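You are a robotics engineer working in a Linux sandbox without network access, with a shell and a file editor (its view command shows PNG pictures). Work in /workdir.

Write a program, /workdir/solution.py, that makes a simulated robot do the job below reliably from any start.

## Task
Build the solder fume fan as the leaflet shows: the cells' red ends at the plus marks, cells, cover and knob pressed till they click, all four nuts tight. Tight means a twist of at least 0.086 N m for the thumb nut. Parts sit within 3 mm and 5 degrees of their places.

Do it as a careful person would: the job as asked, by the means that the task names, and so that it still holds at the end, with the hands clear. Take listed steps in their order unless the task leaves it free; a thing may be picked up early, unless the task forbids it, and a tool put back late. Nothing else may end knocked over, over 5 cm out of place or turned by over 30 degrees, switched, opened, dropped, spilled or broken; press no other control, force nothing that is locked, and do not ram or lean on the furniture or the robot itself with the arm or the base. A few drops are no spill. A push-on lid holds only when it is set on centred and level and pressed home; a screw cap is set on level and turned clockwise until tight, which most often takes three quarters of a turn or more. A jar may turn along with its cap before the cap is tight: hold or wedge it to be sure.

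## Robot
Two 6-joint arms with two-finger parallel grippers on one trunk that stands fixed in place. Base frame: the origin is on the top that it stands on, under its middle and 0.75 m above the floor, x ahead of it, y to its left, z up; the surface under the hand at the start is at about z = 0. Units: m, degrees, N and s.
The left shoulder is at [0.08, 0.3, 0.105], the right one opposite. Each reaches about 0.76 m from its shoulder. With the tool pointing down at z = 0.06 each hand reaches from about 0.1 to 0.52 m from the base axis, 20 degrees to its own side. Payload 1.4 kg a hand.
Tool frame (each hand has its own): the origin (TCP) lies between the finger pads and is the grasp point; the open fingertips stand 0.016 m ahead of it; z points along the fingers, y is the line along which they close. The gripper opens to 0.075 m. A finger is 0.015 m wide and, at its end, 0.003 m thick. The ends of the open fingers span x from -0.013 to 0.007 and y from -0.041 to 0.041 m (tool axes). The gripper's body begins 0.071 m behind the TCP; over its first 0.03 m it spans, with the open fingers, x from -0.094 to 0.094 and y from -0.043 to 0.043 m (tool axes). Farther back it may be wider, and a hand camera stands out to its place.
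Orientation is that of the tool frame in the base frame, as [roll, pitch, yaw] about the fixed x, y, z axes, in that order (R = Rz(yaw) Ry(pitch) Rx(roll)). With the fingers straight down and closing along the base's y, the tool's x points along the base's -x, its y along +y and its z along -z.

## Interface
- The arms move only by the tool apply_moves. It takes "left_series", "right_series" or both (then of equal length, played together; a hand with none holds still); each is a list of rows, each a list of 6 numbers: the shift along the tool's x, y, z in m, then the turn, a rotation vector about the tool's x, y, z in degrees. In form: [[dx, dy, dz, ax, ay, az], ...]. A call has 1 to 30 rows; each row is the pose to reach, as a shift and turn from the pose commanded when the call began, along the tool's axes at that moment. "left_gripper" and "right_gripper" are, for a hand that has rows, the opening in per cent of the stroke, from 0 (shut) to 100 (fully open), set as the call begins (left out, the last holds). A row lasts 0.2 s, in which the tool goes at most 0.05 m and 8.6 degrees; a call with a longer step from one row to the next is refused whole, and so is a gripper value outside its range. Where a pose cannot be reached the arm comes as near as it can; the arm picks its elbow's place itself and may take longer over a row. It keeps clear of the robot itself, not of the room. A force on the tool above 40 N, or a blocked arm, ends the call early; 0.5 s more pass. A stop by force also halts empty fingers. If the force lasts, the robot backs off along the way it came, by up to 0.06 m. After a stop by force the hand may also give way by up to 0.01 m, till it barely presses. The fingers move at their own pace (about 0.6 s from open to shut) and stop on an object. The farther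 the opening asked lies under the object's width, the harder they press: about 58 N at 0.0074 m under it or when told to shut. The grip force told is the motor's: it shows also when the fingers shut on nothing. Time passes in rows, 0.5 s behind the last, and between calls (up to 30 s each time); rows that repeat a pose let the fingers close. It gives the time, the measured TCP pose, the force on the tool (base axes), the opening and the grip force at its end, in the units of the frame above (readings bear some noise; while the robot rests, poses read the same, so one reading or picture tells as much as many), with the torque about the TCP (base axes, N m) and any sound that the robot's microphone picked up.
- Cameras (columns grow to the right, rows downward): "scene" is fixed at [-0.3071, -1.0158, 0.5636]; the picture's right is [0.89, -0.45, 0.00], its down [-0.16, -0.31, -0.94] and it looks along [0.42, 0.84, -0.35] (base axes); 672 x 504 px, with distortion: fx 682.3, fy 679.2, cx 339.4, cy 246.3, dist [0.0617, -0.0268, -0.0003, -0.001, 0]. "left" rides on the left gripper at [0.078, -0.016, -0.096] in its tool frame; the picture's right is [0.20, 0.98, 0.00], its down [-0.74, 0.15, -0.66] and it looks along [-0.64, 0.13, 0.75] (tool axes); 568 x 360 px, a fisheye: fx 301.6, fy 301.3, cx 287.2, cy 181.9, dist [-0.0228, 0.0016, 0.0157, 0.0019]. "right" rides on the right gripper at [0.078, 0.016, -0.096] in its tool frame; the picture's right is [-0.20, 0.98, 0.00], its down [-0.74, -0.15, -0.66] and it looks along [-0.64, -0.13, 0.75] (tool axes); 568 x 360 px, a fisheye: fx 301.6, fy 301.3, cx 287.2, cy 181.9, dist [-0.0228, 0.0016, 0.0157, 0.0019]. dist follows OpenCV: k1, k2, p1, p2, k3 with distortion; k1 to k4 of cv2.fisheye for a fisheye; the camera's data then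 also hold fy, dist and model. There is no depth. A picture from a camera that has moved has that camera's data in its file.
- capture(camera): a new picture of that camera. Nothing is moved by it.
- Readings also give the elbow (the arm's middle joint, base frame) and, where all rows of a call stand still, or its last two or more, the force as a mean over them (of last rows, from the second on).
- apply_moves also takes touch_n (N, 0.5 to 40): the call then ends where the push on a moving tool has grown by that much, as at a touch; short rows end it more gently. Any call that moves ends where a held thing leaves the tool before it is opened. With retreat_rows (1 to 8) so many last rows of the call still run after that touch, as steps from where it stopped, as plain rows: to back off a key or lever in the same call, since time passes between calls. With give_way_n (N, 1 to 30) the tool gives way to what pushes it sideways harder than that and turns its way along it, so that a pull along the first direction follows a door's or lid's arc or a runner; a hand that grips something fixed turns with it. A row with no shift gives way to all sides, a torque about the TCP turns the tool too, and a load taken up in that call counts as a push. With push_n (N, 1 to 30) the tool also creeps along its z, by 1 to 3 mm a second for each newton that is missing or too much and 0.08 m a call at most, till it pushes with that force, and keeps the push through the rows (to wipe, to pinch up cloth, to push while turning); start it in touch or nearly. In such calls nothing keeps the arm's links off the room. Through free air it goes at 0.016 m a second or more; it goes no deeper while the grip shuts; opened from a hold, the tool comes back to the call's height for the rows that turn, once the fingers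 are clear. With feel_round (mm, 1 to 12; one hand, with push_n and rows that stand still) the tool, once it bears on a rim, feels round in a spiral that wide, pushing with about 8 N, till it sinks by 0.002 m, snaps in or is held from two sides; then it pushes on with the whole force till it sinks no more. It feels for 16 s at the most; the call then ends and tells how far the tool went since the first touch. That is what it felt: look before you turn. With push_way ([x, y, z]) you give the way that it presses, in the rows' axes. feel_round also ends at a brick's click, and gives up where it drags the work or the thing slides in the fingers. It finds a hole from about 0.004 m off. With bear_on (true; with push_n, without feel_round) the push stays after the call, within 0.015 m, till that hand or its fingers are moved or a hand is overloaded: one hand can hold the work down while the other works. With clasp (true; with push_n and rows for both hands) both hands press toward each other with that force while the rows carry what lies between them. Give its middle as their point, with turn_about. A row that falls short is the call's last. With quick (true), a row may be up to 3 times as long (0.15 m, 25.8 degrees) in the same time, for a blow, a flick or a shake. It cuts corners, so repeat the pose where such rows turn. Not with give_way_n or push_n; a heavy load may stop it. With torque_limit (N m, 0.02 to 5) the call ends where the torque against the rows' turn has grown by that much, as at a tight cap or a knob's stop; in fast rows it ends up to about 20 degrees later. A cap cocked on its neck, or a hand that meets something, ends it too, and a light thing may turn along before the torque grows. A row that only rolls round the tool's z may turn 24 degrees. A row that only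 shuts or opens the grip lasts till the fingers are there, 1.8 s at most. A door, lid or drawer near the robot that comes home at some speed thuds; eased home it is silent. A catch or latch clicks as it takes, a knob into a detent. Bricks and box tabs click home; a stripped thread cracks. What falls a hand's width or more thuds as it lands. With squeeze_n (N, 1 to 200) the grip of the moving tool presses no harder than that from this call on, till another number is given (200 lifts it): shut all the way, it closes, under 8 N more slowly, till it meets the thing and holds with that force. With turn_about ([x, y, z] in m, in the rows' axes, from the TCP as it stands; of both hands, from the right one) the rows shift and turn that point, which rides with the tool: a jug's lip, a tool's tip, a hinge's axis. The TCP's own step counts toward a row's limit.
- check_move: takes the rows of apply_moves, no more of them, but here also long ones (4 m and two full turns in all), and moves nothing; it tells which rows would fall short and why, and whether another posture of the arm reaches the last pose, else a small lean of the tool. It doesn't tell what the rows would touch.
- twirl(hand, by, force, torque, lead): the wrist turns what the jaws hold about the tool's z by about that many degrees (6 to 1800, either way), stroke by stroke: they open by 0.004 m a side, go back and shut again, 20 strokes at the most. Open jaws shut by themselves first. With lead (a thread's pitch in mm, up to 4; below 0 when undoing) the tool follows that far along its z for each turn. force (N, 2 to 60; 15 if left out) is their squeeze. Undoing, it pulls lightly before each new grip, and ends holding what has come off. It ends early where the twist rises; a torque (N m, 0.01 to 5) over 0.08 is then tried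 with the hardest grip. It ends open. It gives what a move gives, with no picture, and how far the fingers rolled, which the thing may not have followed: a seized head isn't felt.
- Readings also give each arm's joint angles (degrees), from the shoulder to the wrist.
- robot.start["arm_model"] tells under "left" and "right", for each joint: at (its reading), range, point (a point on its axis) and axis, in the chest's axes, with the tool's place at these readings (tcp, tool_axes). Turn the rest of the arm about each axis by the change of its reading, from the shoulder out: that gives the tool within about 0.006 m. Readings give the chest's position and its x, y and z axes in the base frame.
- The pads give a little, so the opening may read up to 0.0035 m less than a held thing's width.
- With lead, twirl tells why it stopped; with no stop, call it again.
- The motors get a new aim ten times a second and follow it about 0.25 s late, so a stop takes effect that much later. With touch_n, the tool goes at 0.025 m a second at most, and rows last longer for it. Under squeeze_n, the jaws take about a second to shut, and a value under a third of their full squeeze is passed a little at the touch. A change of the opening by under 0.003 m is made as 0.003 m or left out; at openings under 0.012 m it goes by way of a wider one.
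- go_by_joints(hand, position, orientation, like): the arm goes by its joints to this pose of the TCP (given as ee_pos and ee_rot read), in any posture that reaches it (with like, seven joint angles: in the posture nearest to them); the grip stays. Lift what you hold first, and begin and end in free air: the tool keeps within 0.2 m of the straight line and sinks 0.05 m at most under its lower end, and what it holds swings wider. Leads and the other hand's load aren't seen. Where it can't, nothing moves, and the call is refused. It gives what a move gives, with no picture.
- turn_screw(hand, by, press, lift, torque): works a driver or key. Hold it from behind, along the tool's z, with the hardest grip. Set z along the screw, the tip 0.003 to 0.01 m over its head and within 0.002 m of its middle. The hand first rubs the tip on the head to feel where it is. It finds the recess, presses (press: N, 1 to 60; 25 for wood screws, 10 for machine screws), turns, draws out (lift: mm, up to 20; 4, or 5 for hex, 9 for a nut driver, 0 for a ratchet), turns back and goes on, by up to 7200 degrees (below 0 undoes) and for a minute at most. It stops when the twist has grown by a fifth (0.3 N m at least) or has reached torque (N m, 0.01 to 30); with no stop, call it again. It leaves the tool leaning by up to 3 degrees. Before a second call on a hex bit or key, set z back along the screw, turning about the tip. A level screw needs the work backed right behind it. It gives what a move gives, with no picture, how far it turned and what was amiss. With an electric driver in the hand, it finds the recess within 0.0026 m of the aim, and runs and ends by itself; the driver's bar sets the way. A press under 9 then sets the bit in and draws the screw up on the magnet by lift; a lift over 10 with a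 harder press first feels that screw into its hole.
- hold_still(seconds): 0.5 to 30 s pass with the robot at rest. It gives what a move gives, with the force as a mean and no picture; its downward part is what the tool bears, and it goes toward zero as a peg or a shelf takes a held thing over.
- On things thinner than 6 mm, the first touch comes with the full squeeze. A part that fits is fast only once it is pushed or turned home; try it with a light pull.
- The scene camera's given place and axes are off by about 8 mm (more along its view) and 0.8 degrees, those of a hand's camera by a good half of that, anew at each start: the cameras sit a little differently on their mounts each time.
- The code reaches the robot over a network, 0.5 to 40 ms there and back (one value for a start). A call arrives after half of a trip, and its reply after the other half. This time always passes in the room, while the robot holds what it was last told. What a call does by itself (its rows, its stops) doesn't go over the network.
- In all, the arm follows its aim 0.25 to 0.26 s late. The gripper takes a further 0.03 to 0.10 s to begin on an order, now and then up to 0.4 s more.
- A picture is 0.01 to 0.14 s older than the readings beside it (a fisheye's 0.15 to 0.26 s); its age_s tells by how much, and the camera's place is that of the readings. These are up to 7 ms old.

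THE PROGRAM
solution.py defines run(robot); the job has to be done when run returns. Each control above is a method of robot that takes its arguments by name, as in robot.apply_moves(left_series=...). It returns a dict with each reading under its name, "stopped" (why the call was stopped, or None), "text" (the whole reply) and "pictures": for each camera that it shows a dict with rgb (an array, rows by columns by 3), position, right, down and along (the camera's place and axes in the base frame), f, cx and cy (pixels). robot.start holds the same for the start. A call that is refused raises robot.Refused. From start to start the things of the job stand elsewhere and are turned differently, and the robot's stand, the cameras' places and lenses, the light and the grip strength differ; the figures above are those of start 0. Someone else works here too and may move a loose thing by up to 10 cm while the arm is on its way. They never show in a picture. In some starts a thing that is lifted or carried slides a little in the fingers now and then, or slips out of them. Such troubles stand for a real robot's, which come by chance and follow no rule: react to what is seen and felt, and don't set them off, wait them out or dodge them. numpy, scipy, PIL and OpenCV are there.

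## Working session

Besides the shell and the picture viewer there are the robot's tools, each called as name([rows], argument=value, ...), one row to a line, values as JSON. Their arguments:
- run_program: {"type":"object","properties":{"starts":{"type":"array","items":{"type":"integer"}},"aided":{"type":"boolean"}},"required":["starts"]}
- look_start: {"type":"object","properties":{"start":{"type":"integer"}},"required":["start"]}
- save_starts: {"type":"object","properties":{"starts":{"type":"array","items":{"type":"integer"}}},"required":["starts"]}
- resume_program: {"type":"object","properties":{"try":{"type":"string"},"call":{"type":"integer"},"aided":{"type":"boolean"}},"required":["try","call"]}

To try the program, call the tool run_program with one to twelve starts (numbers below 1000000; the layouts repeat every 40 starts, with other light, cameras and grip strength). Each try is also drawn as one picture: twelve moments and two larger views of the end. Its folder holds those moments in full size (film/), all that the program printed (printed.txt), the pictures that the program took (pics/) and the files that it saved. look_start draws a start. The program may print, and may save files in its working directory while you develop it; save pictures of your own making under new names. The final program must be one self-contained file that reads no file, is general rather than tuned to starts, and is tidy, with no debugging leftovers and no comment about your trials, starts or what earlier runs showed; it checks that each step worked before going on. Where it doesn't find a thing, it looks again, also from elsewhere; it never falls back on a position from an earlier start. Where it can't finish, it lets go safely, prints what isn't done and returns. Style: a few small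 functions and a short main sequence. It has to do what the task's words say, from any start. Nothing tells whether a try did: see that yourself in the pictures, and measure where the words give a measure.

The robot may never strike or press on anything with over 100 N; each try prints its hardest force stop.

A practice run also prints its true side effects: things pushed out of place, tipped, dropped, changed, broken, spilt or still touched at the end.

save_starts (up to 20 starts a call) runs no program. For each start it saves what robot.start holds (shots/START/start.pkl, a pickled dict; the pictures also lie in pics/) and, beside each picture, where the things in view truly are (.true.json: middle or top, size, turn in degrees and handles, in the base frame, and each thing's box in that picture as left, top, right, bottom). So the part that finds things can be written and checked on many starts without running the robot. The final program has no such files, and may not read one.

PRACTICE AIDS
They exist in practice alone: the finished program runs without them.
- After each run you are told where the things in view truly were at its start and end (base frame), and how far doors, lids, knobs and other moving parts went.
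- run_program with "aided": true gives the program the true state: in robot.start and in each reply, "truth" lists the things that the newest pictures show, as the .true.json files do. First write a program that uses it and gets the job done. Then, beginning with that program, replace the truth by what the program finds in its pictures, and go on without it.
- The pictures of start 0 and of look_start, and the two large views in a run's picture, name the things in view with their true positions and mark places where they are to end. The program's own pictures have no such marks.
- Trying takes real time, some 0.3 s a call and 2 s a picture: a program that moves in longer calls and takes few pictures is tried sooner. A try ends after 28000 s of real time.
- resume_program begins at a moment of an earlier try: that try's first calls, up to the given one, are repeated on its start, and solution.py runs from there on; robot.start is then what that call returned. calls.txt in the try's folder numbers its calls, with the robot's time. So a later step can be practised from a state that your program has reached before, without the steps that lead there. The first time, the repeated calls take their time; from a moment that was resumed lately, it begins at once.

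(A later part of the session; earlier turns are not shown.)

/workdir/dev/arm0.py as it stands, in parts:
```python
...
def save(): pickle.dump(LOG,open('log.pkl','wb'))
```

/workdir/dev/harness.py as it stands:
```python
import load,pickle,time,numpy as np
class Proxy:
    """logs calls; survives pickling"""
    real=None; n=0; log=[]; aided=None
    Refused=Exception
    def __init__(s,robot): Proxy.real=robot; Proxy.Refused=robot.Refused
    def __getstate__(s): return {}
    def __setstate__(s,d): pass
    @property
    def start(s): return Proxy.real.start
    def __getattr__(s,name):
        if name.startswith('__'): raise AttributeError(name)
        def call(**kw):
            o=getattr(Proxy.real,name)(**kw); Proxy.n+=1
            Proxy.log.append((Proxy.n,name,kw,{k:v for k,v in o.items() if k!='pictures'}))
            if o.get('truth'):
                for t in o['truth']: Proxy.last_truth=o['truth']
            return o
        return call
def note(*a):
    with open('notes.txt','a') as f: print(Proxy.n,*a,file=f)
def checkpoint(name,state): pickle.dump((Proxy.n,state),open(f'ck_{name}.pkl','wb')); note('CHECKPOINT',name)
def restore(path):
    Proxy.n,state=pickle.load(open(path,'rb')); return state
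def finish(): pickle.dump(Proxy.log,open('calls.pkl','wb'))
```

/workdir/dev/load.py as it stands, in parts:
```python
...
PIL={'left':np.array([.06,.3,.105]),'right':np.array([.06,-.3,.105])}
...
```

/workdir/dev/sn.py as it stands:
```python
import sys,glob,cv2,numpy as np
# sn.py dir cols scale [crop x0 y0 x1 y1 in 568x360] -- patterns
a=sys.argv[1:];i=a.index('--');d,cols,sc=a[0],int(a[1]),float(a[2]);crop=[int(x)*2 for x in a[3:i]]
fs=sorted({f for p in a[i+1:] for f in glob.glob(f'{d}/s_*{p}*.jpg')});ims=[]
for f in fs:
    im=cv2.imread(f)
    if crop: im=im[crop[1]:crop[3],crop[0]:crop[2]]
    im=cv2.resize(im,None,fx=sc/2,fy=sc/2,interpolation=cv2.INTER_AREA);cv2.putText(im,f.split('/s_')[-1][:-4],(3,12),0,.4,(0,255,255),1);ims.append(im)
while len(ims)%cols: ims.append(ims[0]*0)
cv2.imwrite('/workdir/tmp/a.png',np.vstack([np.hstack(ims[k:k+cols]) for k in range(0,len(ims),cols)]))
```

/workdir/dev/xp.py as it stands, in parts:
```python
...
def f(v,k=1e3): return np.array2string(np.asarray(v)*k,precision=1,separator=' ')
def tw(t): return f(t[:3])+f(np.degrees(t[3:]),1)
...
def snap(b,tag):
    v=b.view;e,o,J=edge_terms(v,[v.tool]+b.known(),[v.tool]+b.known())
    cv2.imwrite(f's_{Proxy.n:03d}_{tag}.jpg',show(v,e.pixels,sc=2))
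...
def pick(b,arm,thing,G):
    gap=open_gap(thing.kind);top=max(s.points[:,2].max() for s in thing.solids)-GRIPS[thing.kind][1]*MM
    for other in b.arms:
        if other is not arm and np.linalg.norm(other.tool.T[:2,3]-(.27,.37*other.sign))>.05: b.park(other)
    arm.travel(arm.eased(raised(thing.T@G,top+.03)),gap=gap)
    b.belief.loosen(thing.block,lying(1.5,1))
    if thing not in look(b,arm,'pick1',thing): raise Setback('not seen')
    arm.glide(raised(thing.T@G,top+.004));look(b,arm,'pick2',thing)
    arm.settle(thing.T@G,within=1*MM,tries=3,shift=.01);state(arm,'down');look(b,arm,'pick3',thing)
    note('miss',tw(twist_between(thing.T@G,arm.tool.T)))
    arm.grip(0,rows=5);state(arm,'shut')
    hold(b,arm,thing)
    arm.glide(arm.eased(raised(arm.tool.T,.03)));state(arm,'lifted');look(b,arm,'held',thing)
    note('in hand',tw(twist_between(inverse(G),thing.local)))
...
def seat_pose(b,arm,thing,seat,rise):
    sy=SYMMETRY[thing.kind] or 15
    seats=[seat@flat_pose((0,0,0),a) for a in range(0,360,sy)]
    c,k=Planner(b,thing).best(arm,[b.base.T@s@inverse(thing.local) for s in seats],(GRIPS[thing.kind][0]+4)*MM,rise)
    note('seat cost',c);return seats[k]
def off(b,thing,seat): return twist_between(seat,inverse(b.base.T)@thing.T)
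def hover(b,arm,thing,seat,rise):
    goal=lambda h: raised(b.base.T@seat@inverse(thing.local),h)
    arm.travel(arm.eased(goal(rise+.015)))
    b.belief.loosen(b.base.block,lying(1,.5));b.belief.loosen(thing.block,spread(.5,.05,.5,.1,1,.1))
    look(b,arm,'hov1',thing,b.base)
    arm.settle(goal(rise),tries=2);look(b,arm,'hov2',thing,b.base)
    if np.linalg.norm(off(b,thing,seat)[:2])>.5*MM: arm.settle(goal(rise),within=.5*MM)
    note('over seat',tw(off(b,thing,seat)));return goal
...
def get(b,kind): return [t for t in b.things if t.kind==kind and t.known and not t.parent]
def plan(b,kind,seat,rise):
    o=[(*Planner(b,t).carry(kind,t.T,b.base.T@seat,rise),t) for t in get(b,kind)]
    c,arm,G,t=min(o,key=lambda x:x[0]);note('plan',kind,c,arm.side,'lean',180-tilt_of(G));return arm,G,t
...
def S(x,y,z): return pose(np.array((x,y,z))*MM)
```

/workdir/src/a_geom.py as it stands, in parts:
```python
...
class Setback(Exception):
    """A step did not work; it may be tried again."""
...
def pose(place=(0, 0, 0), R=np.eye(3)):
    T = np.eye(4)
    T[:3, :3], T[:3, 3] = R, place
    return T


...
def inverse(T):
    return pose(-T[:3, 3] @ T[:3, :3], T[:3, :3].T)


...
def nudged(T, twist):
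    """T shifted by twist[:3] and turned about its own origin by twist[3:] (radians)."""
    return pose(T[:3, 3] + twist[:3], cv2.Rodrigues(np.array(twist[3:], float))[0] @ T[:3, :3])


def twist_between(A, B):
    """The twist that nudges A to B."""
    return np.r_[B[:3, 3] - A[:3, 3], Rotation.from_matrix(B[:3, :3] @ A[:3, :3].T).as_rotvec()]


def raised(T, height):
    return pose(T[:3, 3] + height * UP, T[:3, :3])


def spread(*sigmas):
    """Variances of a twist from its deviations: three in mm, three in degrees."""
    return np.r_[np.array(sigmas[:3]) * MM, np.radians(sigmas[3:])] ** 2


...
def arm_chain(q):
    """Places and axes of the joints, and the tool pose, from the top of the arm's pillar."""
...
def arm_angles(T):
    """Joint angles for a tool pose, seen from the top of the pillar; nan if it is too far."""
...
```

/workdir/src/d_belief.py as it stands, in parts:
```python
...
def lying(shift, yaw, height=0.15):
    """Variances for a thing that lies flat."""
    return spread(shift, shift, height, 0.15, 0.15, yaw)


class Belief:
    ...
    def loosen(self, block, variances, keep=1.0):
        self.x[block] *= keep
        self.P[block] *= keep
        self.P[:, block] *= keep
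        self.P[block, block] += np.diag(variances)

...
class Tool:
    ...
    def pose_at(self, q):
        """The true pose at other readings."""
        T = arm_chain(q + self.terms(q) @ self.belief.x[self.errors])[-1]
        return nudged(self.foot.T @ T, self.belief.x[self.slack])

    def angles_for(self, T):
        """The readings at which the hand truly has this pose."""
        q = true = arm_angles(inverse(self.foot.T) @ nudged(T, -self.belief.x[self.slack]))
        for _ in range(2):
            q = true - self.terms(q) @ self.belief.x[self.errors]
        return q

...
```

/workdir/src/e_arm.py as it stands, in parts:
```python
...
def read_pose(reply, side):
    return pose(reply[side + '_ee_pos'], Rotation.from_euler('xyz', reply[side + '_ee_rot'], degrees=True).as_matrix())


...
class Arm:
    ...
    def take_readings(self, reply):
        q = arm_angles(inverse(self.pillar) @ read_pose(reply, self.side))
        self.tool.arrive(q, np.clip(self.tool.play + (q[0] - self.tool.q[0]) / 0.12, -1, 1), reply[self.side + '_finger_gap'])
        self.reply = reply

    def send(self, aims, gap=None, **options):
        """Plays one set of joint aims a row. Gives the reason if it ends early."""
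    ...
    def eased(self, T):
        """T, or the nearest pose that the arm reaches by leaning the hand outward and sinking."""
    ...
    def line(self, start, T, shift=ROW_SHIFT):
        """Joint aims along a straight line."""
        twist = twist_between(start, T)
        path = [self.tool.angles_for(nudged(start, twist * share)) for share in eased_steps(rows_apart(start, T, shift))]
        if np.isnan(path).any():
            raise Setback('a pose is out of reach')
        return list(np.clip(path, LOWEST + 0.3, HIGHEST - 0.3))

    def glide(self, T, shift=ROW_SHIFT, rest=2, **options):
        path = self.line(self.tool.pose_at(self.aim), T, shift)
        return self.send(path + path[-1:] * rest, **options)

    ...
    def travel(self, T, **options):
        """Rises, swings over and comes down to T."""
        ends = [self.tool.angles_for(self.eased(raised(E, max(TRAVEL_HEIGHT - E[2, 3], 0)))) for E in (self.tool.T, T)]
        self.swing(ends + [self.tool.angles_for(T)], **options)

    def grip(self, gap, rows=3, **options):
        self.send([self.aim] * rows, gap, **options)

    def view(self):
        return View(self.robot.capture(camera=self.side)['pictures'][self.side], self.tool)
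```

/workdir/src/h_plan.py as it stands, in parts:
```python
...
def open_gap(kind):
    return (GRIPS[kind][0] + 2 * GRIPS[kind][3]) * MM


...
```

```bash
cd /workdir; cat >> dev/xp.py <<'EOF'
def down_way(arm):
    a,b=(arm_chain(arm.tool.angles_for(raised(arm.tool.T,h)))[-1] for h in (0,-.005))
    w=(b-a)[:3,3]@a[:3,:3];return [float(x) for x in w/np.linalg.norm(w)]
def push(arm,force,rows=8,**kw):
    arm.send([arm.aim]*rows,push_n=force,push_way=down_way(arm),**kw);arm.aim=arm.tool.q
def resync(arm):
    T=arm.pillar@arm_chain(arm.aim)[-1];before=arm.tool.T;t0=arm.reply['t']
    arm.take_readings(arm.robot.go_by_joints(hand=arm.side,position=T[:3,3].tolist(),orientation=Rotation.from_matrix(T[:3,:3]).as_euler('xyz',degrees=True).tolist(),like=list(arm.reply[arm.side+'_joint angles'])))
    note('resync moved',tw(twist_between(before,arm.tool.T)),'in %.1f s'%(arm.reply['t']-t0))
def state(arm,tag,*more):
    r=arm.reply;s=arm.side
    note(tag,'t%.0f'%r['t'],'lag',f((arm.tool.pose_at(arm.aim)-arm.tool.T)[:3,3]),'F',f(r[s+'_ft_force'],1),'Tz',r[s+'_torque'][2],'gap %.1f'%(r[s+'_finger_gap']*1e3),*more,
         {k:v for k,v in r.items() if not k.startswith(('left','right','chest','stopped ')) and k not in('t','text','pictures','truth') and v is not None} or '')
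def look(b,arm,tag,*things):
    before=[inverse(arm.tool.T)@t.T for t in things]
    good=b.look(arm);snap(b,tag)
    note(tag,*['%s%s %.2f/%d %s'%(t.kind,'' if t in good else '(NOT SEEN)',*b.view.scores.get(t,(0,0)),tw(twist_between(B,inverse(arm.tool.T)@t.T))) for t,B in zip(things,before)])
    return good
def let_go(b,arm,thing,seat,gap=None):
    arm.grip(gap or open_gap(thing.kind),rows=4);state(arm,'open')
    thing.put(b.base,seat,spread(.7,.7,2,1,1,1))
    arm.glide(raised(arm.tool.T,.02));resync(arm);look(b,arm,'placed',thing,b.base);note('placed off',tw(off(b,thing,seat)))
JOB=[('cell',S(*(HOLDER+BAYS[0]),27),.014),('cell',S(*(HOLDER+BAYS[1]),27),.014),('cover',S(*HOLDER,16),.022),('knob',S(*SHAFT,18),.012)]+[('spacer',S(*(STACK+h),16),.059) for h in HOLES]+[('fan',S(*STACK,25),.050),('frame',S(*STACK,50),.025),('filter',S(*STACK,52),.012),('guard',S(*STACK,62),.013)]+[('nut',S(*(STACK+h),67),.008) for h in HOLES]
def insert(b,arm,t,seat,rise):
    o=lambda: tw(off(b,t,seat))
    push(arm,4,5);state(arm,'push4',o())
    if off(b,t,seat)[2]>rise-.005 and t.kind not in('cell','nut'):
        look(b,arm,'blocked',t,b.base);note(o())
        push(arm,8,10,feel_round=3);state(arm,'feel',o())
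    if rise>.02: push(arm,5,int(rise/.003)+2);state(arm,'slide',o())
    if t.kind in('cell','cover','knob'):
        for F in (8,12,16,22,30):
            push(arm,F);state(arm,'push%d'%F,o())
            if arm.reply.get('heard'): break
    push(arm,1,6);state(arm,'eased',o())
    look(b,arm,'in',t,b.base);note(o())
def steps(b,first,last):
    for k in range(first,last):
        kind,seat,rise=JOB[k];note('=====',k,kind)
        arm,G,t=plan(b,kind,seat,rise);pick(b,arm,t,G);seat=seat_pose(b,arm,t,seat,rise)
        hover(b,arm,t,seat,rise);b.view=None;checkpoint(f'h{k}',(b,arm,t,seat))
        insert(b,arm,t,seat,rise);let_go(b,arm,t,seat);b.view=None;checkpoint(f'd{k}',b)
EOF
cat > solution.py <<'EOF'
import sys; sys.path.insert(0,'/workdir/dev')
from xp import *
def run(robot):
    r=Proxy(robot);b=restore('/workdir/runs/011_start0/ck_stock.pkl')
    try: steps(b,0,6)
    finally: finish()
EOF
```

```text
(no output)
```

resume_program(try="011_start0", call=34)

```text
start 0: the program ran to its end; ended at 331 s after 172 calls; force stops 0; side effects: none; picture: runs/012_start0/film.png
truly, at the start (base frame, m): fume fan base middle [0.19, -0.067, 0.037], turned -170.0 degrees; rubber spacer middle [0.224, 0.082, 0.005], turned 175.0 degrees; rubber spacer middle [0.174, 0.088, 0.005], turned 149.0 degrees; rubber spacer middle [0.181, 0.051, 0.005], turned 111.0 degrees; rubber spacer middle [0.32, -0.083, 0.005], turned 92.0 degrees; square fan middle [0.465, 0.112, 0.013], turned -55.0 degrees; filter frame middle [0.471, -0.158, 0.006], turned -156.0 degrees; carbon filter middle [0.042, -0.099, 0.005], turned -76.0 degrees; fan guard middle [0.368, 0.022, 0.016], turned -92.0 degrees; round cell middle [0.352, 0.121, 0.014], turned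 -92.0 degrees; round cell middle [0.39, 0.12, 0.014], turned 88.0 degrees; thumb nut middle [0.135, 0.119, 0.006], turned 124.0 degrees; thumb nut middle [0.123, 0.021, 0.006], turned -149.0 degrees; thumb nut middle [0.195, 0.136, 0.006], turned -33.0 degrees; thumb nut middle [0.273, 0.154, 0.006], turned 137.0 degrees; cell cover middle [0.34, -0.17, 0.012], turned -139.0 degrees
truly, at the end (base frame, m): fume fan base middle [0.189, -0.068, 0.037], turned -170.0 degrees; rubber spacer middle [0.179, -0.103, 0.021], turned 172.0 degrees; rubber spacer middle [0.174, 0.088, 0.005], turned 149.0 degrees; rubber spacer middle [0.181, 0.051, 0.005], turned 111.0 degrees; rubber spacer middle [0.129, -0.111, 0.021], turned 122.0 degrees; square fan middle [0.465, 0.112, 0.013], turned -55.0 degrees; filter frame middle [0.471, -0.158, 0.006], turned -156.0 degrees; carbon filter middle [0.042, -0.099, 0.005], turned -76.0 degrees; fan guard middle [0.369, 0.022, 0.016], turned -92.0 degrees; thumb nut middle [0.135, 0.119, 0.006], turned 124.0 degrees; thumb nut middle [0.123, 0.021, 0.006], turned -149.0 degrees; thumb nut middle [0.195, 0.136, 0.006], turned -33.0 degrees; cell cover middle [0.23, -0.069, 0.028], turned -170.0 degrees; speed knob middle [0.179, -0.035, 0.027], turned 51.0 degrees; arcade stick case middle [0.277, 0.365, 0.042], turned -90.0 degrees; red arcade button middle [0.409, 0.245, 0.016], turned 58.0 degrees
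```

```bash
cd /workdir/runs/012_start0; grep -v -E "pick[123]|CHECK|hov[12]| lifted | held |seat cost| down " notes.txt | sed 's/  */ /g; s/\[ /[/g; s/ \]/]/g' | cut -c1-230
```

```text
34 ===== 0 cell
34 plan cell 1.5929039262665121 left lean 0.0
42 miss [-0.1 -0.2 0.9][-0.3 -0.2 0.1]
43 shut t64 lag [1.5 -0.7 -2.1] F [1.3 -1.1 1.1] Tz 0.02 gap 16.9 
45 in hand [-0.2 0.1 0.4][0. -0.4 0.]
56 over seat [0.6 -0.3 13.9][-0.2 -0.1 -0.]
57 push4 t83 lag [0. 0. 0.] F [4.5 -7.8 3.8] Tz 0.03 gap 16.9 [-0.3 0.8 5.3][0.3 0.2 -0.] 
58 push8 t85 lag [0. 0. 0.] F [2.1 -2.8 9.8] Tz 0.08 gap 16.9 [-0.4 0.4 2.7][0.6 -0.2 -0.] 
59 push12 t87 lag [0. 0. 0.] F [3.2 -4.3 10.6] Tz 0.02 gap 16.9 [0.2 0.5 -2.3][0.9 -0.2 -0.1] {'heard': 'snap'}
60 eased t89 lag [0. 0. 0.] F [0.2 0.8 5.3] Tz 0.02 gap 16.9 [0.2 0.5 -2.][0.9 -0.2 -0.1] 
61 in cell 0.89/63 [0.1 0. -0.1][-0. 0.1 -0.1] base 0.87/299 [0.9 -0.2 0.5][-0. -0.1 0.2]
61 [-0.8 0.2 -1.5][0.9 -0.4 0.2]
62 open t90 lag [0.2 -0.5 4.2] F [0.5 0.2 4.2] Tz -0.03 gap 25.9 
64 resync moved [0.4 -0.8 11.4][-0.3 -0. -0.] in 0.8 s
65 placed cell 0.97/81 [0.3 0.4 -1.5][-0.1 1.2 -0.4] base 0.87/286 [-0.1 0.7 -1.1][-0.1 0.1 -0.1]
65 placed off [0.4 0.3 0.4][-0. -1.1 0.4]
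65 ===== 1 cell
65 plan cell 2.0455367497904615 left lean 0.0
72 miss [0.3 0.5 0.5][-0.1 -0. -0.1]
73 shut t104 lag [-0.5 -0.6 -1.6] F [0.7 -0.3 0.8] Tz -0.01 gap 16.9 
75 in hand [-0.7 0. 0.7][0. -0.2 0.1]
82 over seat [0.2 0.3 14.2][-0.1 -0.2 0.1]
83 push4 t117 lag [0. 0. 0.] F [-0.3 -2.3 3.] Tz 0.0 gap 16.9 [-0.2 0.7 5.2][-0. -0. 0.1] 
84 push8 t119 lag [0. 0. 0.] F [0. -0.1 7.7] Tz -0.04 gap 16.9 [-0.1 0.3 3.5][0.6 0.2 0.1] 
85 push12 t121 lag [0. 0. 0.] F [-0.2 0. 11.5] Tz -0.03 gap 16.9 [-0.4 0.1 -1.7][0.7 0.5 0.2] {'heard': 'snap'}
86 eased t123 lag [0. 0. 0.] F [-0.9 2.5 5.7] Tz -0.04 gap 16.9 [-0.4 0.1 -1.4][0.7 0.5 0.2] 
87 in cell 0.90/58 [0.1 0. -0.1][-0. 0. -0.1] base 0.81/291 [0.6 -0.1 0.7][0.1 -0.1 -0.1]
87 [0.1 0.3 -0.6][0.8 0.6 0.1]
88 open t125 lag [0.1 0. -0.7] F [-0.2 -1.1 0.4] Tz 0.02 gap 25.9 
90 resync moved [0.3 1.4 10.8][-0.3 -0.2 0.4] in 0.8 s
91 placed cell 0.95/87 [0.9 0.3 -1.7][-0.2 1.3 -0.1] base 0.80/399 [0.2 0.3 -1.2][-0.1 0. -0.1]
91 placed off [-0.7 0.1 0.4][0.1 1.3 -0.]
91 ===== 2 cover
91 plan cover 0.833816457666931 right lean 0.0
99 miss [0.1 0.1 1.6][0.2 -0.2 -0.3]
100 shut t144 lag [0.2 -0.4 -1.3] F [-0.8 0.8 0.7] Tz -0.01 gap 56.9 
102 in hand [0.3 -0. 1.2][-0.1 0.2 -0.]
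107 over seat [0.1 0.3 20.5][0.1 0.1 0.]
108 push4 t153 lag [0. 0. 0.] F [1.3 2. 1.2] Tz -0.05 gap 56.9 [0. 0.2 6.9][-0.1 0.3 -0.] 
109 slide t155 lag [0. 0. 0.] F [1.3 2. 5.5] Tz 0.0 gap 56.9 [0.3 0.1 0.1][-0.1 0.3 0.] 
110 push8 t158 lag [0. 0. 0.] F [2.9 2.6 9.3] Tz -0.01 gap 56.9 [0.5 -0.1 -0.2][-0.2 0.2 0.] 
111 push12 t160 lag [0. 0. 0.] F [1.8 1. 12.5] Tz -0.04 gap 56.9 [0.7 -0.6 -0.5][-0.4 0.2 0.] 
112 push16 t162 lag [0. 0. 0.] F [3.3 3. 17.1] Tz 0.15 gap 56.9 [0.5 -0.4 -1.6][-0.4 0.3 0.1] {'heard': 'snap'}
113 eased t164 lag [0. 0. 0.] F [-0.9 -1.2 5.3] Tz 0.01 gap 56.9 [0.5 -0.3 -1.][-0.4 0.3 0.2] 
114 in cover 0.97/113 [0. 0. -0.][0. 0.1 0.] base 0.87/135 [0.6 0.2 0.4][-0. 0. -0.2]
114 [-0. -0. -0.6][-0.4 0.3 0.]
115 open t165 lag [0.1 -0.5 4.5] F [-0.8 -1. 1.4] Tz 0.02 gap 72.0 
117 resync moved [0.2 0.6 10.2][0.7 -0.2 -0.1] in 0.7 s
118 placed cover 0.99/132 [0.6 -0.1 0.2][-0.2 0.2 0.] base 0.87/118 [0.4 -0. -0.3][-0. 0. 0.1]
118 placed off [0.2 0. -0.5][-0.1 -0.2 0.]
118 ===== 3 knob
118 plan knob 4.917492595252778 left lean 10.000000000000028
125 miss [0.4 0.4 2.1][0.1 -0.2 -0.2]
126 shut t182 lag [-0.2 -0.5 0.] F [0.7 -1. -0.2] Tz 0.01 gap 15.5 
128 in hand [-0.7 0.1 0.3][0.2 0.2 -0.5]
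139 over seat [-1.2 2.1 11.8][1.5 0.8 -0.1]
140 push4 t199 lag [0. 0. 0.] F [2.8 -3.5 4.] Tz -0.03 gap 15.5 [-0.9 2.8 9.2][1.7 0.8 -0.1] 
141 blocked knob 0.55/29 [-0.1 0. 0.1][0. 0.1 -0.] base 0.70/248 [-0.1 -0.3 0.3][0.1 -0. 0.]
141 [-1.1 3.1 9.3][1.7 0.9 -0.1]
142 feel t216 lag [0. 0. 0.] F [-2.5 3.6 10.1] Tz 0.14 gap 15.5 [-2.6 3.3 8.4][2.5 0.7 -0.2] {'the left tool went since the first touch': [0.0001, -0.0002, 0.0]}
143 push8 t218 lag [0. 0. 0.] F [-1.4 2.9 9.9] Tz -0.01 gap 15.5 [-2.5 3.3 8.5][2.5 0.7 -0.1] 
144 push12 t220 lag [0. 0. 0.] F [-0.3 0.3 13.4] Tz 0.0 gap 15.5 [-2.5 3.3 8.4][2.5 0.7 -0.1] 
145 push16 t223 lag [0. 0. 0.] F [-1.6 2.3 17.5] Tz 0.0 gap 15.5 [-2.4 3.4 8.1][2.8 0.8 0.1] 
146 push22 t225 lag [0. 0. 0.] F [0. 0.1 21.3] Tz -0.02 gap 15.5 [-2.3 3.4 7.9][3.1 0.8 0.3] 
147 push30 t227 lag [0. 0. 0.] F [-1.3 2.9 27.1] Tz 0.06 gap 15.5 [-2.1 3.1 4.][3.5 1. 0.9] {'heard': 'pop'}
148 eased t229 lag [0. 0. 0.] F [-2.2 5.4 10.1] Tz 0.07 gap 15.5 [-2.6 3.7 8.1][2.9 0.9 0.4] {'heard': 'snap'}
149 in knob(NOT SEEN) 0.00/0 [0. -0. 0.][0. -0. -0.] base 0.71/251 [1.4 0.4 0.7][0. 0.1 -0.1]
149 [-1.3 3.9 9.][3. 0.8 0.3]
150 open t230 lag [3.8 -5.6 6.8] F [-0.3 1.2 7.6] Tz 0.05 gap 28.4 
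152 resync moved [1.3 -0.8 16.8][-1.5 -0.6 0.] in 0.8 s
153 placed knob 0.85/45 [-0.6 0.3 -2.1][-0.7 -0.6 0.1] base 0.74/354 [-0.3 0.8 -2.][-0.2 -0. 0.1]
153 placed off [0.5 -0.2 0.3][0.7 -0.2 0.1]
153 ===== 4 spacer
153 plan spacer 1.3695409999365484 right lean 0.0
161 miss [0.1 -0.2 0.7][0.2 -0.1 -0.3]
162 shut t253 lag [0.5 -0.5 -1.2] F [0.2 1.2 -0.9] Tz 0.01 gap 7.6 
164 in hand [-0.2 0. -0.3][-0. -0.1 -0.3]
170 over seat [-0.4 -0.4 58.4][0.1 0. -0.]
171 push4 t263 lag [0. 0. 0.] F [0.8 0. 3.9] Tz 0.02 gap 7.6 [-0.8 -1.2 56.7][-0. 0.2 0.1] 
172 blocked spacer 0.55/22 [-0. -0.1 -0.][-0. -0.1 -0.] base 0.79/409 [-0.2 0.1 -0.][-0. -0.1 0.]
172 [-0.8 -1.1 56.8][-0.1 0.2 0.1]
174 slide t273 lag [0. 0. 0.] F [0.7 1.1 7.3] Tz 0.03 gap 11.2 [-0.2 -0.2 -0.2][0. 0.1 0.1] 
175 eased t275 lag [0. 0. 0.] F [-0.2 0.4 5.3] Tz -0.03 gap 11.2 [-0.2 -0.1 -0.1][0. 0.1 0.1] 
176 in spacer 0.67/26 [0.1 -0. -0.][-0. 0.2 -0.] base 0.69/292 [-0.1 -0.3 0.2][0.1 -0. 0.1]
176 [0.1 0.1 0.2][0.1 -0.2 0.3]
177 open t277 lag [-1.1 0.6 0.5] F [0.1 0.9 3.6] Tz 0.0 gap 24.8 
179 resync moved [-0.1 0.1 5.4][0. -0. 0.1] in 0.8 s
180 placed spacer 0.90/45 [0.8 0.3 -0.6][-0.3 0.2 -0.1] base 0.73/398 [0.5 0.1 -0.1][-0. 0. -0.1]
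180 placed off [0.4 0. 0.4][-0.1 -0.3 -0.]
180 ===== 5 spacer
180 plan spacer 1.6274094813585176 right lean 0.0
188 miss [0.1 -0.8 -1.5][-0.3 0. -0.1]
189 shut t294 lag [0.8 -0.5 -1.7] F [-1.1 -1.2 -0.2] Tz 0.0 gap 7.9 
191 in hand [0.1 -0. 1.3][-0.2 0.2 -0.1]
196 over seat [-0.1 0.3 58.9][-0. 0. -0.2]
197 push4 t303 lag [0. 0. 0.] F [1.8 0.2 3.9] Tz -0.01 gap 7.6 [0.3 1.1 54.4][0.1 0.1 -0.2] 
198 blocked spacer(NOT SEEN) 0.00/0 [0. 0. 0.][0. 0. -0.] base 0.89/473 [0. 0.1 0.1][-0. 0. -0.]
198 [0.2 1.1 54.5][0. 0.1 -0.3]
199 feel t321 lag [0. 0. 0.] F [-1.5 0. 10.5] Tz 0.07 gap 11.2 [-0.2 0.6 44.9][0.7 1.2 -0.4] {'the right tool went since the first touch': [-0.0003, 0.0006, -0.0036]}
200 slide t326 lag [0. 0. 0.] F [-2. -0.4 7.3] Tz -0.01 gap 11.2 [-0.3 0.6 45.][0.7 1.1 0.1] 
201 eased t327 lag [0. 0. 0.] F [-1.6 -1.2 5.] Tz 0.02 gap 11.2 [-0.3 0.6 45.1][0.7 1.1 0.1] 
202 in spacer(NOT SEEN) 0.00/0 [-0. 0. -0.][0. 0. 0.] base 0.88/484 [0.2 -0.1 0.3][-0.1 -0. 0.2]
202 [-0.2 0.4 45.4][0.7 1.2 0.3]
203 open t329 lag [-0.4 -4.5 6.5] F [0.3 -0.2 0.6] Tz 0.01 gap 24.8 
205 resync moved [0.4 -5.4 5.][-0.9 -0.8 -0.] in 0.8 s
206 placed spacer 0.99/37 [0.8 -0.4 0.6][-0.1 0.2 -0.2] base 0.84/504 [0.5 0.1 -0.3][0.1 0.1 -0.2]
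206 placed off [-0.4 0.2 -1.][0.1 -0.2 -0.]
```

```bash
cd /workdir/runs/012_start0; grep -E "^(173|13[0-9]) " notes.txt | sed 's/  */ /g' | cut -c1-300; ls s_1[2-9]* s_20* | tr '\n' ' '; python3 /workdir/dev/sn.py . 4 1.5 190 110 390 260 -- 128_ 130_ 141_ 149_ 153_ 164_ 172_ 176_ 191_ 198_ 202_ 206_
```

```text
130 hov1 knob(NOT SEEN) 0.00/0 [ 0. -0. 0.][ 0. -0. -0.] base 0.73/242 [-0.4 -0.1 -0.1][-0.1 0.2 0.2]
133 hov2 knob 0.57/28 [-0.1 0. -0.1][ 0. -0. -0.] base 0.70/250 [-0.6 -0.5 0.1][ 0.1 -0.1 0. ]
139 over seat [-1.2 2.1 11.8][ 1.5 0.8 -0.1]
139 CHECKPOINT h3
173 feel t269 lag [0. 0. 0.] F [-0.3 -0.3 -0.1] Tz 0.03 gap 11.2 [0.4 0.9 0.7][ 0.2 -0. 0.1] {'stopped': 'stopped in row 10 (right hand): it sank and bears again, or is held from two sides; the commanded pose is now the measured one', 'the right tool went since the first touch': [-0.0007, -0.0011, -
s_121_pick1.jpg s_123_pick2.jpg s_125_pick3.jpg s_128_held.jpg s_130_hov1.jpg s_133_hov2.jpg s_141_blocked.jpg s_149_in.jpg s_153_placed.jpg s_156_pick1.jpg s_158_pick2.jpg s_161_pick3.jpg s_164_held.jpg s_166_hov1.jpg s_169_hov2.jpg s_172_blocked.jpg s_176_in.jpg s_180_placed.jpg s_182_pick1.jpg s_184_pick2.jpg s_188_pick3.jpg s_191_held.jpg s_193_hov1.jpg s_196_hov2.jpg s_198_blocked.jpg s_202_in.jpg s_206_placed.jpg 
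```

View /workdir/tmp/a.png

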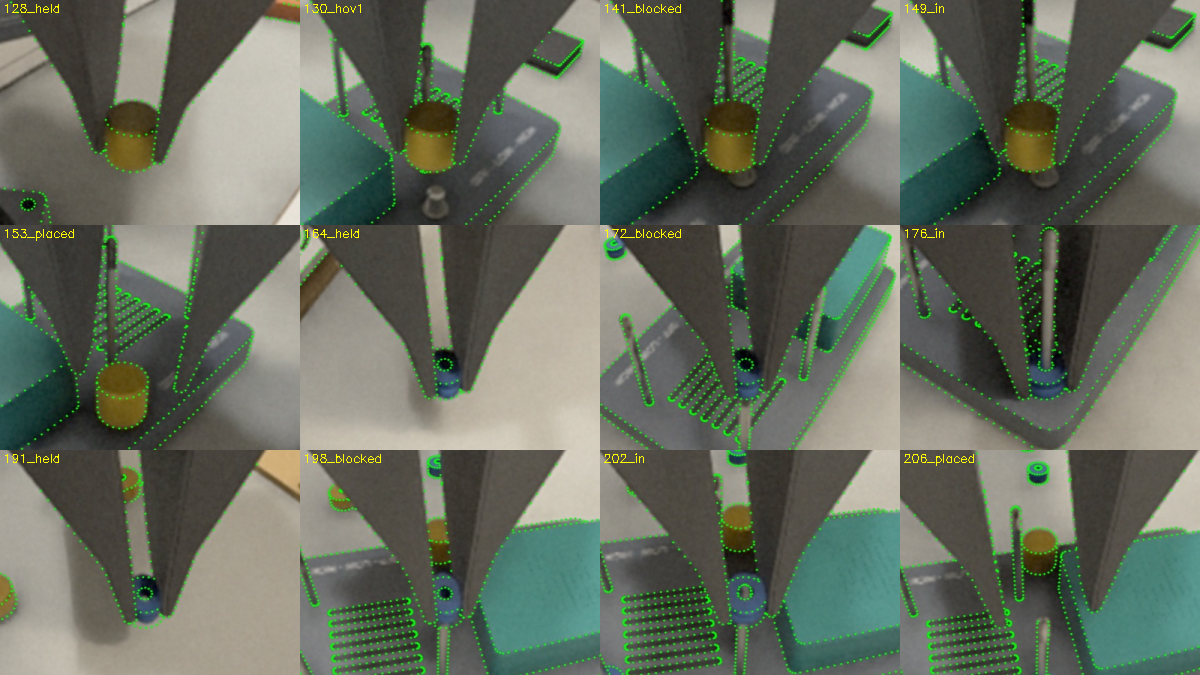

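```bash
cd /workdir/dev; cat > t_k.py <<'EOF'
from xp import *
D=[]
for run in glob.glob('/workdir/runs/01[01]_start*'):
    L=pickle.load(open(run+'/calls.pkl','rb'));s=int(run.split('start')[1])
    st=pickle.load(open(f'/workdir/shots/{s}/start.pkl','rb'))
    C={s:read_pose(st,s) for s in PIL}
    for n,name,kw,o in L:
        if name!='apply_moves': continue
        if o['stopped'] or any('reach' in k for k in o) or 'push_n' in kw: break
        side='left' if 'left_series' in kw else 'right';r=np.array(kw[side+'_series'][-1]);C[side]=C[side]@pose(r[:3],Rotation.from_rotvec(r[3:],degrees=True).as_matrix())
        P=inverse(pose(PIL[side]));qa=arm_angles(P@C[side]);q=arm_angles(P@read_pose(o,side));pl,ax,T=arm_chain(q)
        tau=np.cross(ax,T[:3,3]-pl)@o[side+'_ft_force']+ax@o[side+'_torque']
        D.append((s,side=='left',*(qa-q),*tau))
D=np.array(D);print(len(D))
for j in range(6):
    out=[]
    for s in sorted(set(D[:,0])):
        for sd in (0,1):
            d=D[(D[:,0]==s)&(D[:,1]==sd)];A=np.c_[np.radians(d[:,2+j]),np.ones(len(d))];x=np.linalg.lstsq(A,d[:,8+j],rcond=None)[0];out.append((*x,np.std(A@x-d[:,8+j])))
    out=np.array(out);print(j+1,'lag sd %.2f'%D[:,2+j].std(),'K',out[:,0].round(0),'resid %.3f'%np.median(out[:,2]))
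EOF
python3 t_k.py
```

```text
171
1 lag sd 0.20 K [  1.  -4. -17. -15. -30. -12. -13. -25. -29. -22. -12. -11. -27. -41. -34.  -5. -55. -18.] resid 0.124
2 lag sd 0.26 K [ 11. -18. -13.  17.   1.  13.  22.  44.  53.  -7.   8.   8.  13.   5.  11.  20.  15.   6.] resid 0.144
3 lag sd 0.27 K [ -20.  -37.   32.  -37.  -61.  -55.  -45.  -92. -203.  -80.  -28.  -13. -140.   -6.  -36.  -64.  -79.  -66.] resid 0.364
4 lag sd 0.21 K [-13.   1. -65.   9.  -7.  12. -17.  36.  -2.  50. -25. -31. -58. -49.  -6.  18.  40.  21.] resid 0.292
5 lag sd 0.16 K [ -2.   6.   6.  12.  19.   6.  11.  10.  28.  14.  -5. -16.   7.  27.   7.  24.   0.  13.] resid 0.094
6 lag sd 0.24 K [ -7.  -4.  -8.  -0.  -2.  -6.  -3.   2.  -5.  -7. -11.  -2.  -5. -10.   1.  -6.   2.  -3.] resid 0.052
```

```bash
cd /workdir; grep CHECK runs/012_start0/notes.txt | tr '\n' ' '; cat > solution.py <<'EOF'
import sys; sys.path.insert(0,'/workdir/dev')
from xp import *
def jt(arm):
    o=arm.reply;s=arm.side;pl,ax,T=arm_chain(arm.tool.q)
    return np.cross(ax,T[:3,3]-pl)@o[s+'_ft_force']+ax@o[s+'_torque']
def run(robot):
    r=Proxy(robot);b,arm,t,seat=restore('/workdir/runs/012_start0/ck_h2.pkl')
    try:
        G=b.base.T@seat@inverse(t.local);D=[]
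        for d in [(0,0,z) for z in (0,-5,-10,-15,-20,-25,-30,-35,-40)]+[(8,0,-30),(-8,0,-30),(0,8,-30),(0,-8,-30),(0,0,-30),(0,0,-20),(0,0,-10),(0,0,-5),(0,0,0),(0,0,4)]:
            arm.glide(pose(G[:3,3]+np.array(d)*MM,G[:3,:3]),shift=.005,rest=3);state(arm,str(d),tw(off(b,t,seat)));D.append((*(arm.aim-arm.tool.q),*jt(arm)))
        np.save('D.npy',D)
    finally: finish()
EOF
```

```text
56 CHECKPOINT h0 65 CHECKPOINT d0 82 CHECKPOINT h1 91 CHECKPOINT d1 107 CHECKPOINT h2 118 CHECKPOINT d2 139 CHECKPOINT h3 153 CHECKPOINT d3 170 CHECKPOINT h4 180 CHECKPOINT d4 196 CHECKPOINT h5 206 CHECKPOINT d5 
```

resume_program(try="012_start0", call=107)

```text
start 0: the program ran to its end; ended at 190 s after 19 calls; force stops 0; side effects: ff cover is still touched; picture: runs/013_start0/film.png
truly, at the start (base frame, m): fume fan base middle [0.19, -0.067, 0.037], turned -170.0 degrees; rubber spacer middle [0.224, 0.082, 0.005], turned 175.0 degrees; rubber spacer middle [0.174, 0.088, 0.005], turned 149.0 degrees; rubber spacer middle [0.181, 0.051, 0.005], turned 111.0 degrees; rubber spacer middle [0.32, -0.083, 0.005], turned 92.0 degrees; square fan middle [0.465, 0.112, 0.013], turned -55.0 degrees; filter frame middle [0.471, -0.158, 0.006], turned -156.0 degrees; carbon filter middle [0.042, -0.099, 0.005], turned -76.0 degrees; fan guard middle [0.368, 0.022, 0.016], turned -92.0 degrees; round cell middle [0.352, 0.121, 0.014], turned -92.0 degrees; round cell middle [0.39, 0.12, 0.014], turned 88.0 degrees; thumb nut middle [0.135, 0.119, 0.006], turned 124.0 degrees; thumb nut middle [0.123, 0.021, 0.006], turned -149.0 degrees; thumb nut middle [0.195, 0.136, 0.006], turned -33.0 degrees; thumb nut middle [0.273, 0.154, 0.006], turned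 137.0 degrees; cell cover middle [0.34, -0.17, 0.012], turned -139.0 degrees
truly, at the end (base frame, m): fume fan base middle [0.191, -0.068, 0.037], turned -169.0 degrees; rubber spacer middle [0.224, 0.082, 0.005], turned 175.0 degrees; rubber spacer middle [0.174, 0.088, 0.005], turned 149.0 degrees; rubber spacer middle [0.181, 0.051, 0.005], turned 111.0 degrees; rubber spacer middle [0.32, -0.083, 0.005], turned 92.0 degrees; square fan middle [0.465, 0.112, 0.013], turned -55.0 degrees; filter frame middle [0.471, -0.158, 0.006], turned -156.0 degrees; carbon filter middle [0.042, -0.099, 0.005], turned -76.0 degrees; fan guard middle [0.369, 0.022, 0.016], turned -92.0 degrees; round cell middle [0.229, -0.054, 0.028], turned -169.0 degrees; round cell middle [0.235, -0.083, 0.028], turned -169.0 degrees; thumb nut middle [0.135, 0.119, 0.006], turned 124.0 degrees; thumb nut middle [0.123, 0.021, 0.006], turned -149.0 degrees; thumb nut middle [0.195, 0.136, 0.006], turned -33.0 degrees; thumb nut middle [0.273, 0.154, 0.006], turned 137.0 degrees; cell cover middle [0.232, -0.068, 0.029], turned -170.0 degrees
```

```bash
cd /workdir/runs/013_start0; sed 's/  */ /g; s/\[ /[/g; s/ \]/]/g' notes.txt | cut -c1-200; python3 -c "
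import numpy as np
np.set_printoptions(precision=2,suppress=True,linewidth=200)
D=np.load('D.npy')
for j in range(6):
    A=np.c_[np.radians(D[:,j]),np.ones(len(D))];x=np.linalg.lstsq(A,D[:,6+j],rcond=None)[0];print(j+1,x,np.std(A@x-D[:,6+j]).round(2),np.ptp(D[:,j]).round(2))
print(D[[0,4,8,9,10,11,12]])"
```

```text
108 (0, 0, 0) t154 lag [0. -0.3 -2.1] F [-0.5 0. 0.3] Tz -0.01 gap 56.9 [-0.1 -0.3 2.1][-0. 0.2 0.] 
109 (0, 0, -5) t156 lag [-0.1 0. -5.2] F [2.1 1.2 4.1] Tz 0.04 gap 56.9 [0.2 -0.3 0.2][-0.1 0.2 0.1] 
110 (0, 0, -10) t158 lag [0.3 -0.2 -9.9] F [2.3 1.5 8.3] Tz 0.02 gap 56.9 [0.2 -0.3 -0.1][-0.1 0.2 0.1] 
111 (0, 0, -15) t160 lag [0.6 -0.3 -14.7] F [0.1 -1.5 8.4] Tz -0.04 gap 56.9 [0.3 -0.5 -0.3][-0.3 0.3 0.1] 
112 (0, 0, -20) t162 lag [0.4 0.6 -18.8] F [1.4 1.3 13.] Tz 0.13 gap 56.9 [0.3 0.1 -1.2][-0.4 0.7 0.] {'heard': 'snap'}
113 (0, 0, -25) t164 lag [0.6 0.4 -23.6] F [1.2 1. 15.5] Tz 0.09 gap 56.9 [0.3 0.1 -1.4][-0.4 0.7 0.] 
114 (0, 0, -30) t166 lag [0.5 0.5 -28.4] F [1.3 2.6 20.1] Tz 0.07 gap 56.9 [0.3 0. -1.6][-0.5 0.8 0.] 
115 (0, 0, -35) t168 lag [0.8 0.1 -33.1] F [2.2 2.4 23.3] Tz 0.06 gap 56.9 [0.1 0. -1.9][-0.5 0.9 0.1] 
116 (0, 0, -40) t169 lag [1.2 0.3 -37.6] F [2.5 2.5 24.4] Tz 0.09 gap 56.9 [0.6 0. -2.4][-0.5 0.8 -0.] 
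117 (8, 0, -30) t172 lag [7. 0.8 -28.2] F [-3.8 -0.5 16.3] Tz -0.1 gap 56.9 [-0.2 -0.1 -1.8][-0.3 0.2 0.] 
118 (-8, 0, -30) t174 lag [-5.8 -0.6 -28.1] F [2.4 1.3 19.6] Tz 0.12 gap 56.9 [0.4 -0.5 -1.8][-0.7 1.8 -0.] 
119 (0, 8, -30) t176 lag [0.9 7.1 -28.2] F [-1.3 -6.7 16.8] Tz -0.12 gap 56.9 [0.6 -1.2 -1.8][-0. 0.5 0.1] 
120 (0, -8, -30) t178 lag [-0.6 -5.8 -28.7] F [1.3 2.2 19.6] Tz 0.1 gap 56.9 [-0.2 0.7 -1.3][-1.6 1.2 0.] 
121 (0, 0, -30) t180 lag [1.1 0. -28.2] F [-1.6 -0.1 16.8] Tz 0.05 gap 56.9 [-0.3 0.3 -1.8][-0.8 1.1 -0.1] 
122 (0, 0, -20) t182 lag [0.4 0.3 -18.3] F [-1.7 -1.1 9.7] Tz 0.02 gap 56.9 [-0. -0. -1.6][-0.5 1. -0.1] 
123 (0, 0, -10) t184 lag [0.5 0.2 -8.6] F [-4.3 -4.2 3.4] Tz 0.0 gap 56.9 [0.1 -0.1 -1.3][-0.4 1. -0.] 
124 (0, 0, -5) t186 lag [-0.4 0.8 -3.6] F [-4.6 -5.1 -0.1] Tz -0.07 gap 56.9 [-0.1 0.1 -1.4][-0.2 0.8 0.1] 
125 (0, 0, 0) t188 lag [0.1 0.7 0.9] F [-4.5 -4.9 -2.9] Tz -0.05 gap 56.9 [0. 0.4 -0.9][-0.1 0.7 0.1] 
126 (0, 0, 4) t190 lag [-0.4 0.7 4.5] F [-3.9 -4.6 -4.6] Tz -0.02 gap 56.9 [-0.7 1. -0.5][0.2 0.7 0.2] 
1 [-61.38  -0.04] 0.19 1.27
2 [-90.63   0.77] 0.82 4.01
3 [-93.14   0.79] 0.51 5.08
4 [-0.53  0.75] 0.49 8.55
5 [-6.44  0.02] 0.07 1.24
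6 [-7.19  0.03] 0.07 1.57
[[-0.09  0.21  0.26 -0.34  0.1   0.08  0.1  -0.07  0.03  0.08  0.1  -0.01]
 [ 0.01  2.29  1.71 -3.15  0.09  0.04  0.04 -2.8  -2.49  0.78  0.08  0.04]
 [-0.09  4.18  3.92 -7.1   0.06  0.04 -0.05 -6.02 -5.43  0.69 -0.04 -0.05]
 [-0.66  3.63  2.15 -5.4  -0.11  0.86  0.67 -4.17 -2.35  1.33  0.08 -0.15]
 [ 0.45  2.98  3.33 -4.43  0.54 -0.65 -0.2  -4.76 -4.29  0.61 -0.17  0.05]
 [ 0.61  3.76  1.99 -5.3   0.3  -0.71 -0.96 -4.8  -2.24  1.34  0.14  0.17]
 [-0.25  3.08  3.25 -4.33 -0.6   0.47  0.19 -4.88 -4.4   0.49  0.02 -0.03]]
```

```bash
cd /workdir; python3 - <<'EOF'
s=open('dev/xp.py').read()
s=s[:s.index('def down_way')]+s[s.index('def state(arm,tag,*more)'):s.index('def let_go(b,arm,thing,seat,gap=None):\n    arm.grip')]
s=s.replace("arm.grip(0,rows=5);state(arm,'shut')","arm.grip(0,rows=8,squeeze_n={'spacer':6,'filter':6}.get(thing.kind,200));state(arm,'shut',arm.reply[arm.side+'_grasp_force'])")
s+='''
JOB=[('cell',S(*(HOLDER+BAYS[0]),27),.012),('cell',S(*(HOLDER+BAYS[1]),27),.012),('knob',S(*SHAFT,18),.0096),('cover',S(*HOLDER,16),.020)]+[('spacer',S(*(STACK+h),16),.057) for h in HOLES]+[('fan',S(*STACK,25),.048),('frame',S(*STACK,50),.023),('filter',S(*STACK,52),.010),('guard',S(*STACK,62),.011)]+[('nut',S(*(STACK+h),67),.006) for h in HOLES]
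def through(arm,*poses,shift=.004,rest=2):
    path=[];start=arm.tool.pose_at(arm.aim)
    for T in poses: path+=arm.line(start,T,shift);start=T
    return arm.send(path+path[-1:]*rest)
def insert(b,arm,t,seat,rise):
    o=lambda: tw(off(b,t,seat));trim=np.zeros(6)
    goal=lambda h: nudged(raised(b.base.T@seat@inverse(t.local),h),trim)
    arm.travel(arm.eased(goal(rise+.02)))
    b.belief.loosen(b.base.block,lying(1,.5));b.belief.loosen(t.block,spread(.5,.05,.5,.1,1,.1))
    look(b,arm,'hov1',t,b.base)
    for k in range(8):
        through(arm,goal(rise+.008),goal(rise+.001));look(b,arm,'hov2',t,b.base)
        miss=twist_between(arm.tool.T,b.base.T@seat@inverse(t.local))*(1,1,0,0,0,1);note('hover',o())
        if np.linalg.norm(miss*(1,1,1,1,1,.035 if SYMMETRY[t.kind] else 0))<.7*MM or t.kind in('cell','cover'):
            trim+=.5*miss
            if t.kind=='nut': return goal
            through(arm,goal(rise-.007));state(arm,'peck',o())
            if off(b,t,seat)[2]<rise-.0025: break
        else: trim+=.6*miss
    else: raise Setback('no hole')
    low=.006 if t.kind=='filter' else -.004
    for h in np.linspace(rise-.007,low,int(rise/.02)+2)[1:]:
        through(arm,goal(h),shift=.006);state(arm,'slide',o())
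    if t.kind in('cell','cover','knob'):
        for d in range(10,60,6):
            through(arm,goal(-d*MM));state(arm,'press%d'%d,o())
            if arm.reply.get('heard'): break
    through(arm,goal(off(b,t,seat)[2]-.002),shift=.008);state(arm,'eased',o())
    look(b,arm,'in',t,b.base);note(o())
    return goal
def let_go(b,arm,thing,seat,gap=None):
    arm.grip(gap or open_gap(thing.kind),rows=4);state(arm,'open')
    thing.put(b.base,seat,spread(.7,.7,2,1,1,1))
    arm.glide(raised(arm.tool.T,.02));look(b,arm,'placed',thing,b.base);note('placed off',tw(off(b,thing,seat)))
def steps(b,first,last):
    for k in range(first,last):
        kind,seat,rise=JOB[k];note('=====',k,kind)
        arm,G,t=plan(b,kind,seat,rise+.004);pick(b,arm,t,G);seat=seat_pose(b,arm,t,seat,rise+.004)
        b.view=None;checkpoint(f'h{k}',(b,arm,t,seat))
        insert(b,arm,t,seat,rise)
        if kind=='nut': b.view=None;checkpoint(f'n{k}',(b,arm,t,seat));return
        let_go(b,arm,t,seat);b.view=None;checkpoint(f'd{k}',b)
'''
open('dev/xp.py','w').write(s)
EOF
cat > dev/nt.sh <<'EOF'
#!/bin/bash
# nt.sh run [exclude-regex]
grep -v -E "${2:-pick[123]|CHECK|hov[12]| lifted |[0-9] held |seat cost|[0-9] down }" /workdir/runs/$1*/notes.txt | sed 's/  */ /g; s/\[ /[/g; s/ \]/]/g; s/-0\.\([] ]\)/0\1/g; s/\.\([] ]\)/\1/g' | cut -c1-${3:-200}
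EOF
chmod +x dev/nt.sh
cat > solution.py <<'EOF'
import sys; sys.path.insert(0,'/workdir/dev')
from xp import *
def run(robot):
    r=Proxy(robot);b=restore('/workdir/runs/012_start0/ck_d1.pkl')
    try: steps(b,2,13)
    finally: finish()
EOF
```

```text
(no output)
```

resume_program(try="012_start0", call=91)

```text
start 0: the program crashed; ended at 338 s after 135 calls; force stops 0; side effects: ff grommet2 is still touched; picture: runs/014_start0/film.png
truly, at the start (base frame, m): fume fan base middle [0.19, -0.067, 0.037], turned -170.0 degrees; rubber spacer middle [0.224, 0.082, 0.005], turned 175.0 degrees; rubber spacer middle [0.174, 0.088, 0.005], turned 149.0 degrees; rubber spacer middle [0.181, 0.051, 0.005], turned 111.0 degrees; rubber spacer middle [0.32, -0.083, 0.005], turned 92.0 degrees; square fan middle [0.465, 0.112, 0.013], turned -55.0 degrees; filter frame middle [0.471, -0.158, 0.006], turned -156.0 degrees; carbon filter middle [0.042, -0.099, 0.005], turned -76.0 degrees; fan guard middle [0.368, 0.022, 0.016], turned -92.0 degrees; round cell middle [0.352, 0.121, 0.014], turned -92.0 degrees; round cell middle [0.39, 0.12, 0.014], turned 88.0 degrees; thumb nut middle [0.135, 0.119, 0.006], turned 124.0 degrees; thumb nut middle [0.123, 0.021, 0.006], turned -149.0 degrees; thumb nut middle [0.195, 0.136, 0.006], turned -33.0 degrees; thumb nut middle [0.273, 0.154, 0.006], turned 137.0 degrees; cell cover middle [0.34, -0.17, 0.012], turned -139.0 degrees
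truly, at the end (base frame, m): fume fan base middle [0.19, -0.068, 0.037], turned -170.0 degrees; rubber spacer middle [0.179, -0.103, 0.021], turned -148.0 degrees; rubber spacer middle [0.174, 0.088, 0.005], turned 149.0 degrees; rubber spacer middle [0.17, -0.052, 0.078], turned 35.0 degrees; rubber spacer middle [0.13, -0.112, 0.021], turned 122.0 degrees; square fan middle [0.465, 0.112, 0.013], turned -55.0 degrees; filter frame middle [0.471, -0.158, 0.006], turned -156.0 degrees; carbon filter middle [0.042, -0.099, 0.005], turned -76.0 degrees; fan guard middle [0.369, 0.022, 0.016], turned -92.0 degrees; thumb nut middle [0.135, 0.119, 0.006], turned 124.0 degrees; thumb nut middle [0.123, 0.021, 0.006], turned -149.0 degrees; thumb nut middle [0.195, 0.136, 0.006], turned -33.0 degrees; cell cover middle [0.23, -0.069, 0.028], turned -170.0 degrees; speed knob middle [0.18, -0.035, 0.026], turned 69.0 degrees; green t-shirt middle [0.326, -0.345, 0.024], its own corners (two of the hem, then the upper outer ends) [[0.319, -0.315, 0.001], [0.307, -0.337, 0.001], [0.35, -0.394, 0.001], [0.246, -0.328, 0.007]], the middle of its top edge [0.387, -0.344, 0.01], 23% lying open; fan parts holder middle [0.371, 0.074, 0.007], turned -92.0 degrees
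Traceback (most recent call last):
  File "solution.py", line 5, in run
    try: steps(b,2,13)
         ~~~~~^^^^^^^^
  File "/workdir/dev/xp.py", line 115, in steps
    insert(b,arm,t,seat,rise)
    ~~~~~~^^^^^^^^^^^^^^^^^^^
  File "/workdir/dev/xp.py", line 95, in insert
    else: raise Setback('no hole')
          ^^^^^^^^^^^^^^^^^^^^^^^^
load.Setback: no hole
```

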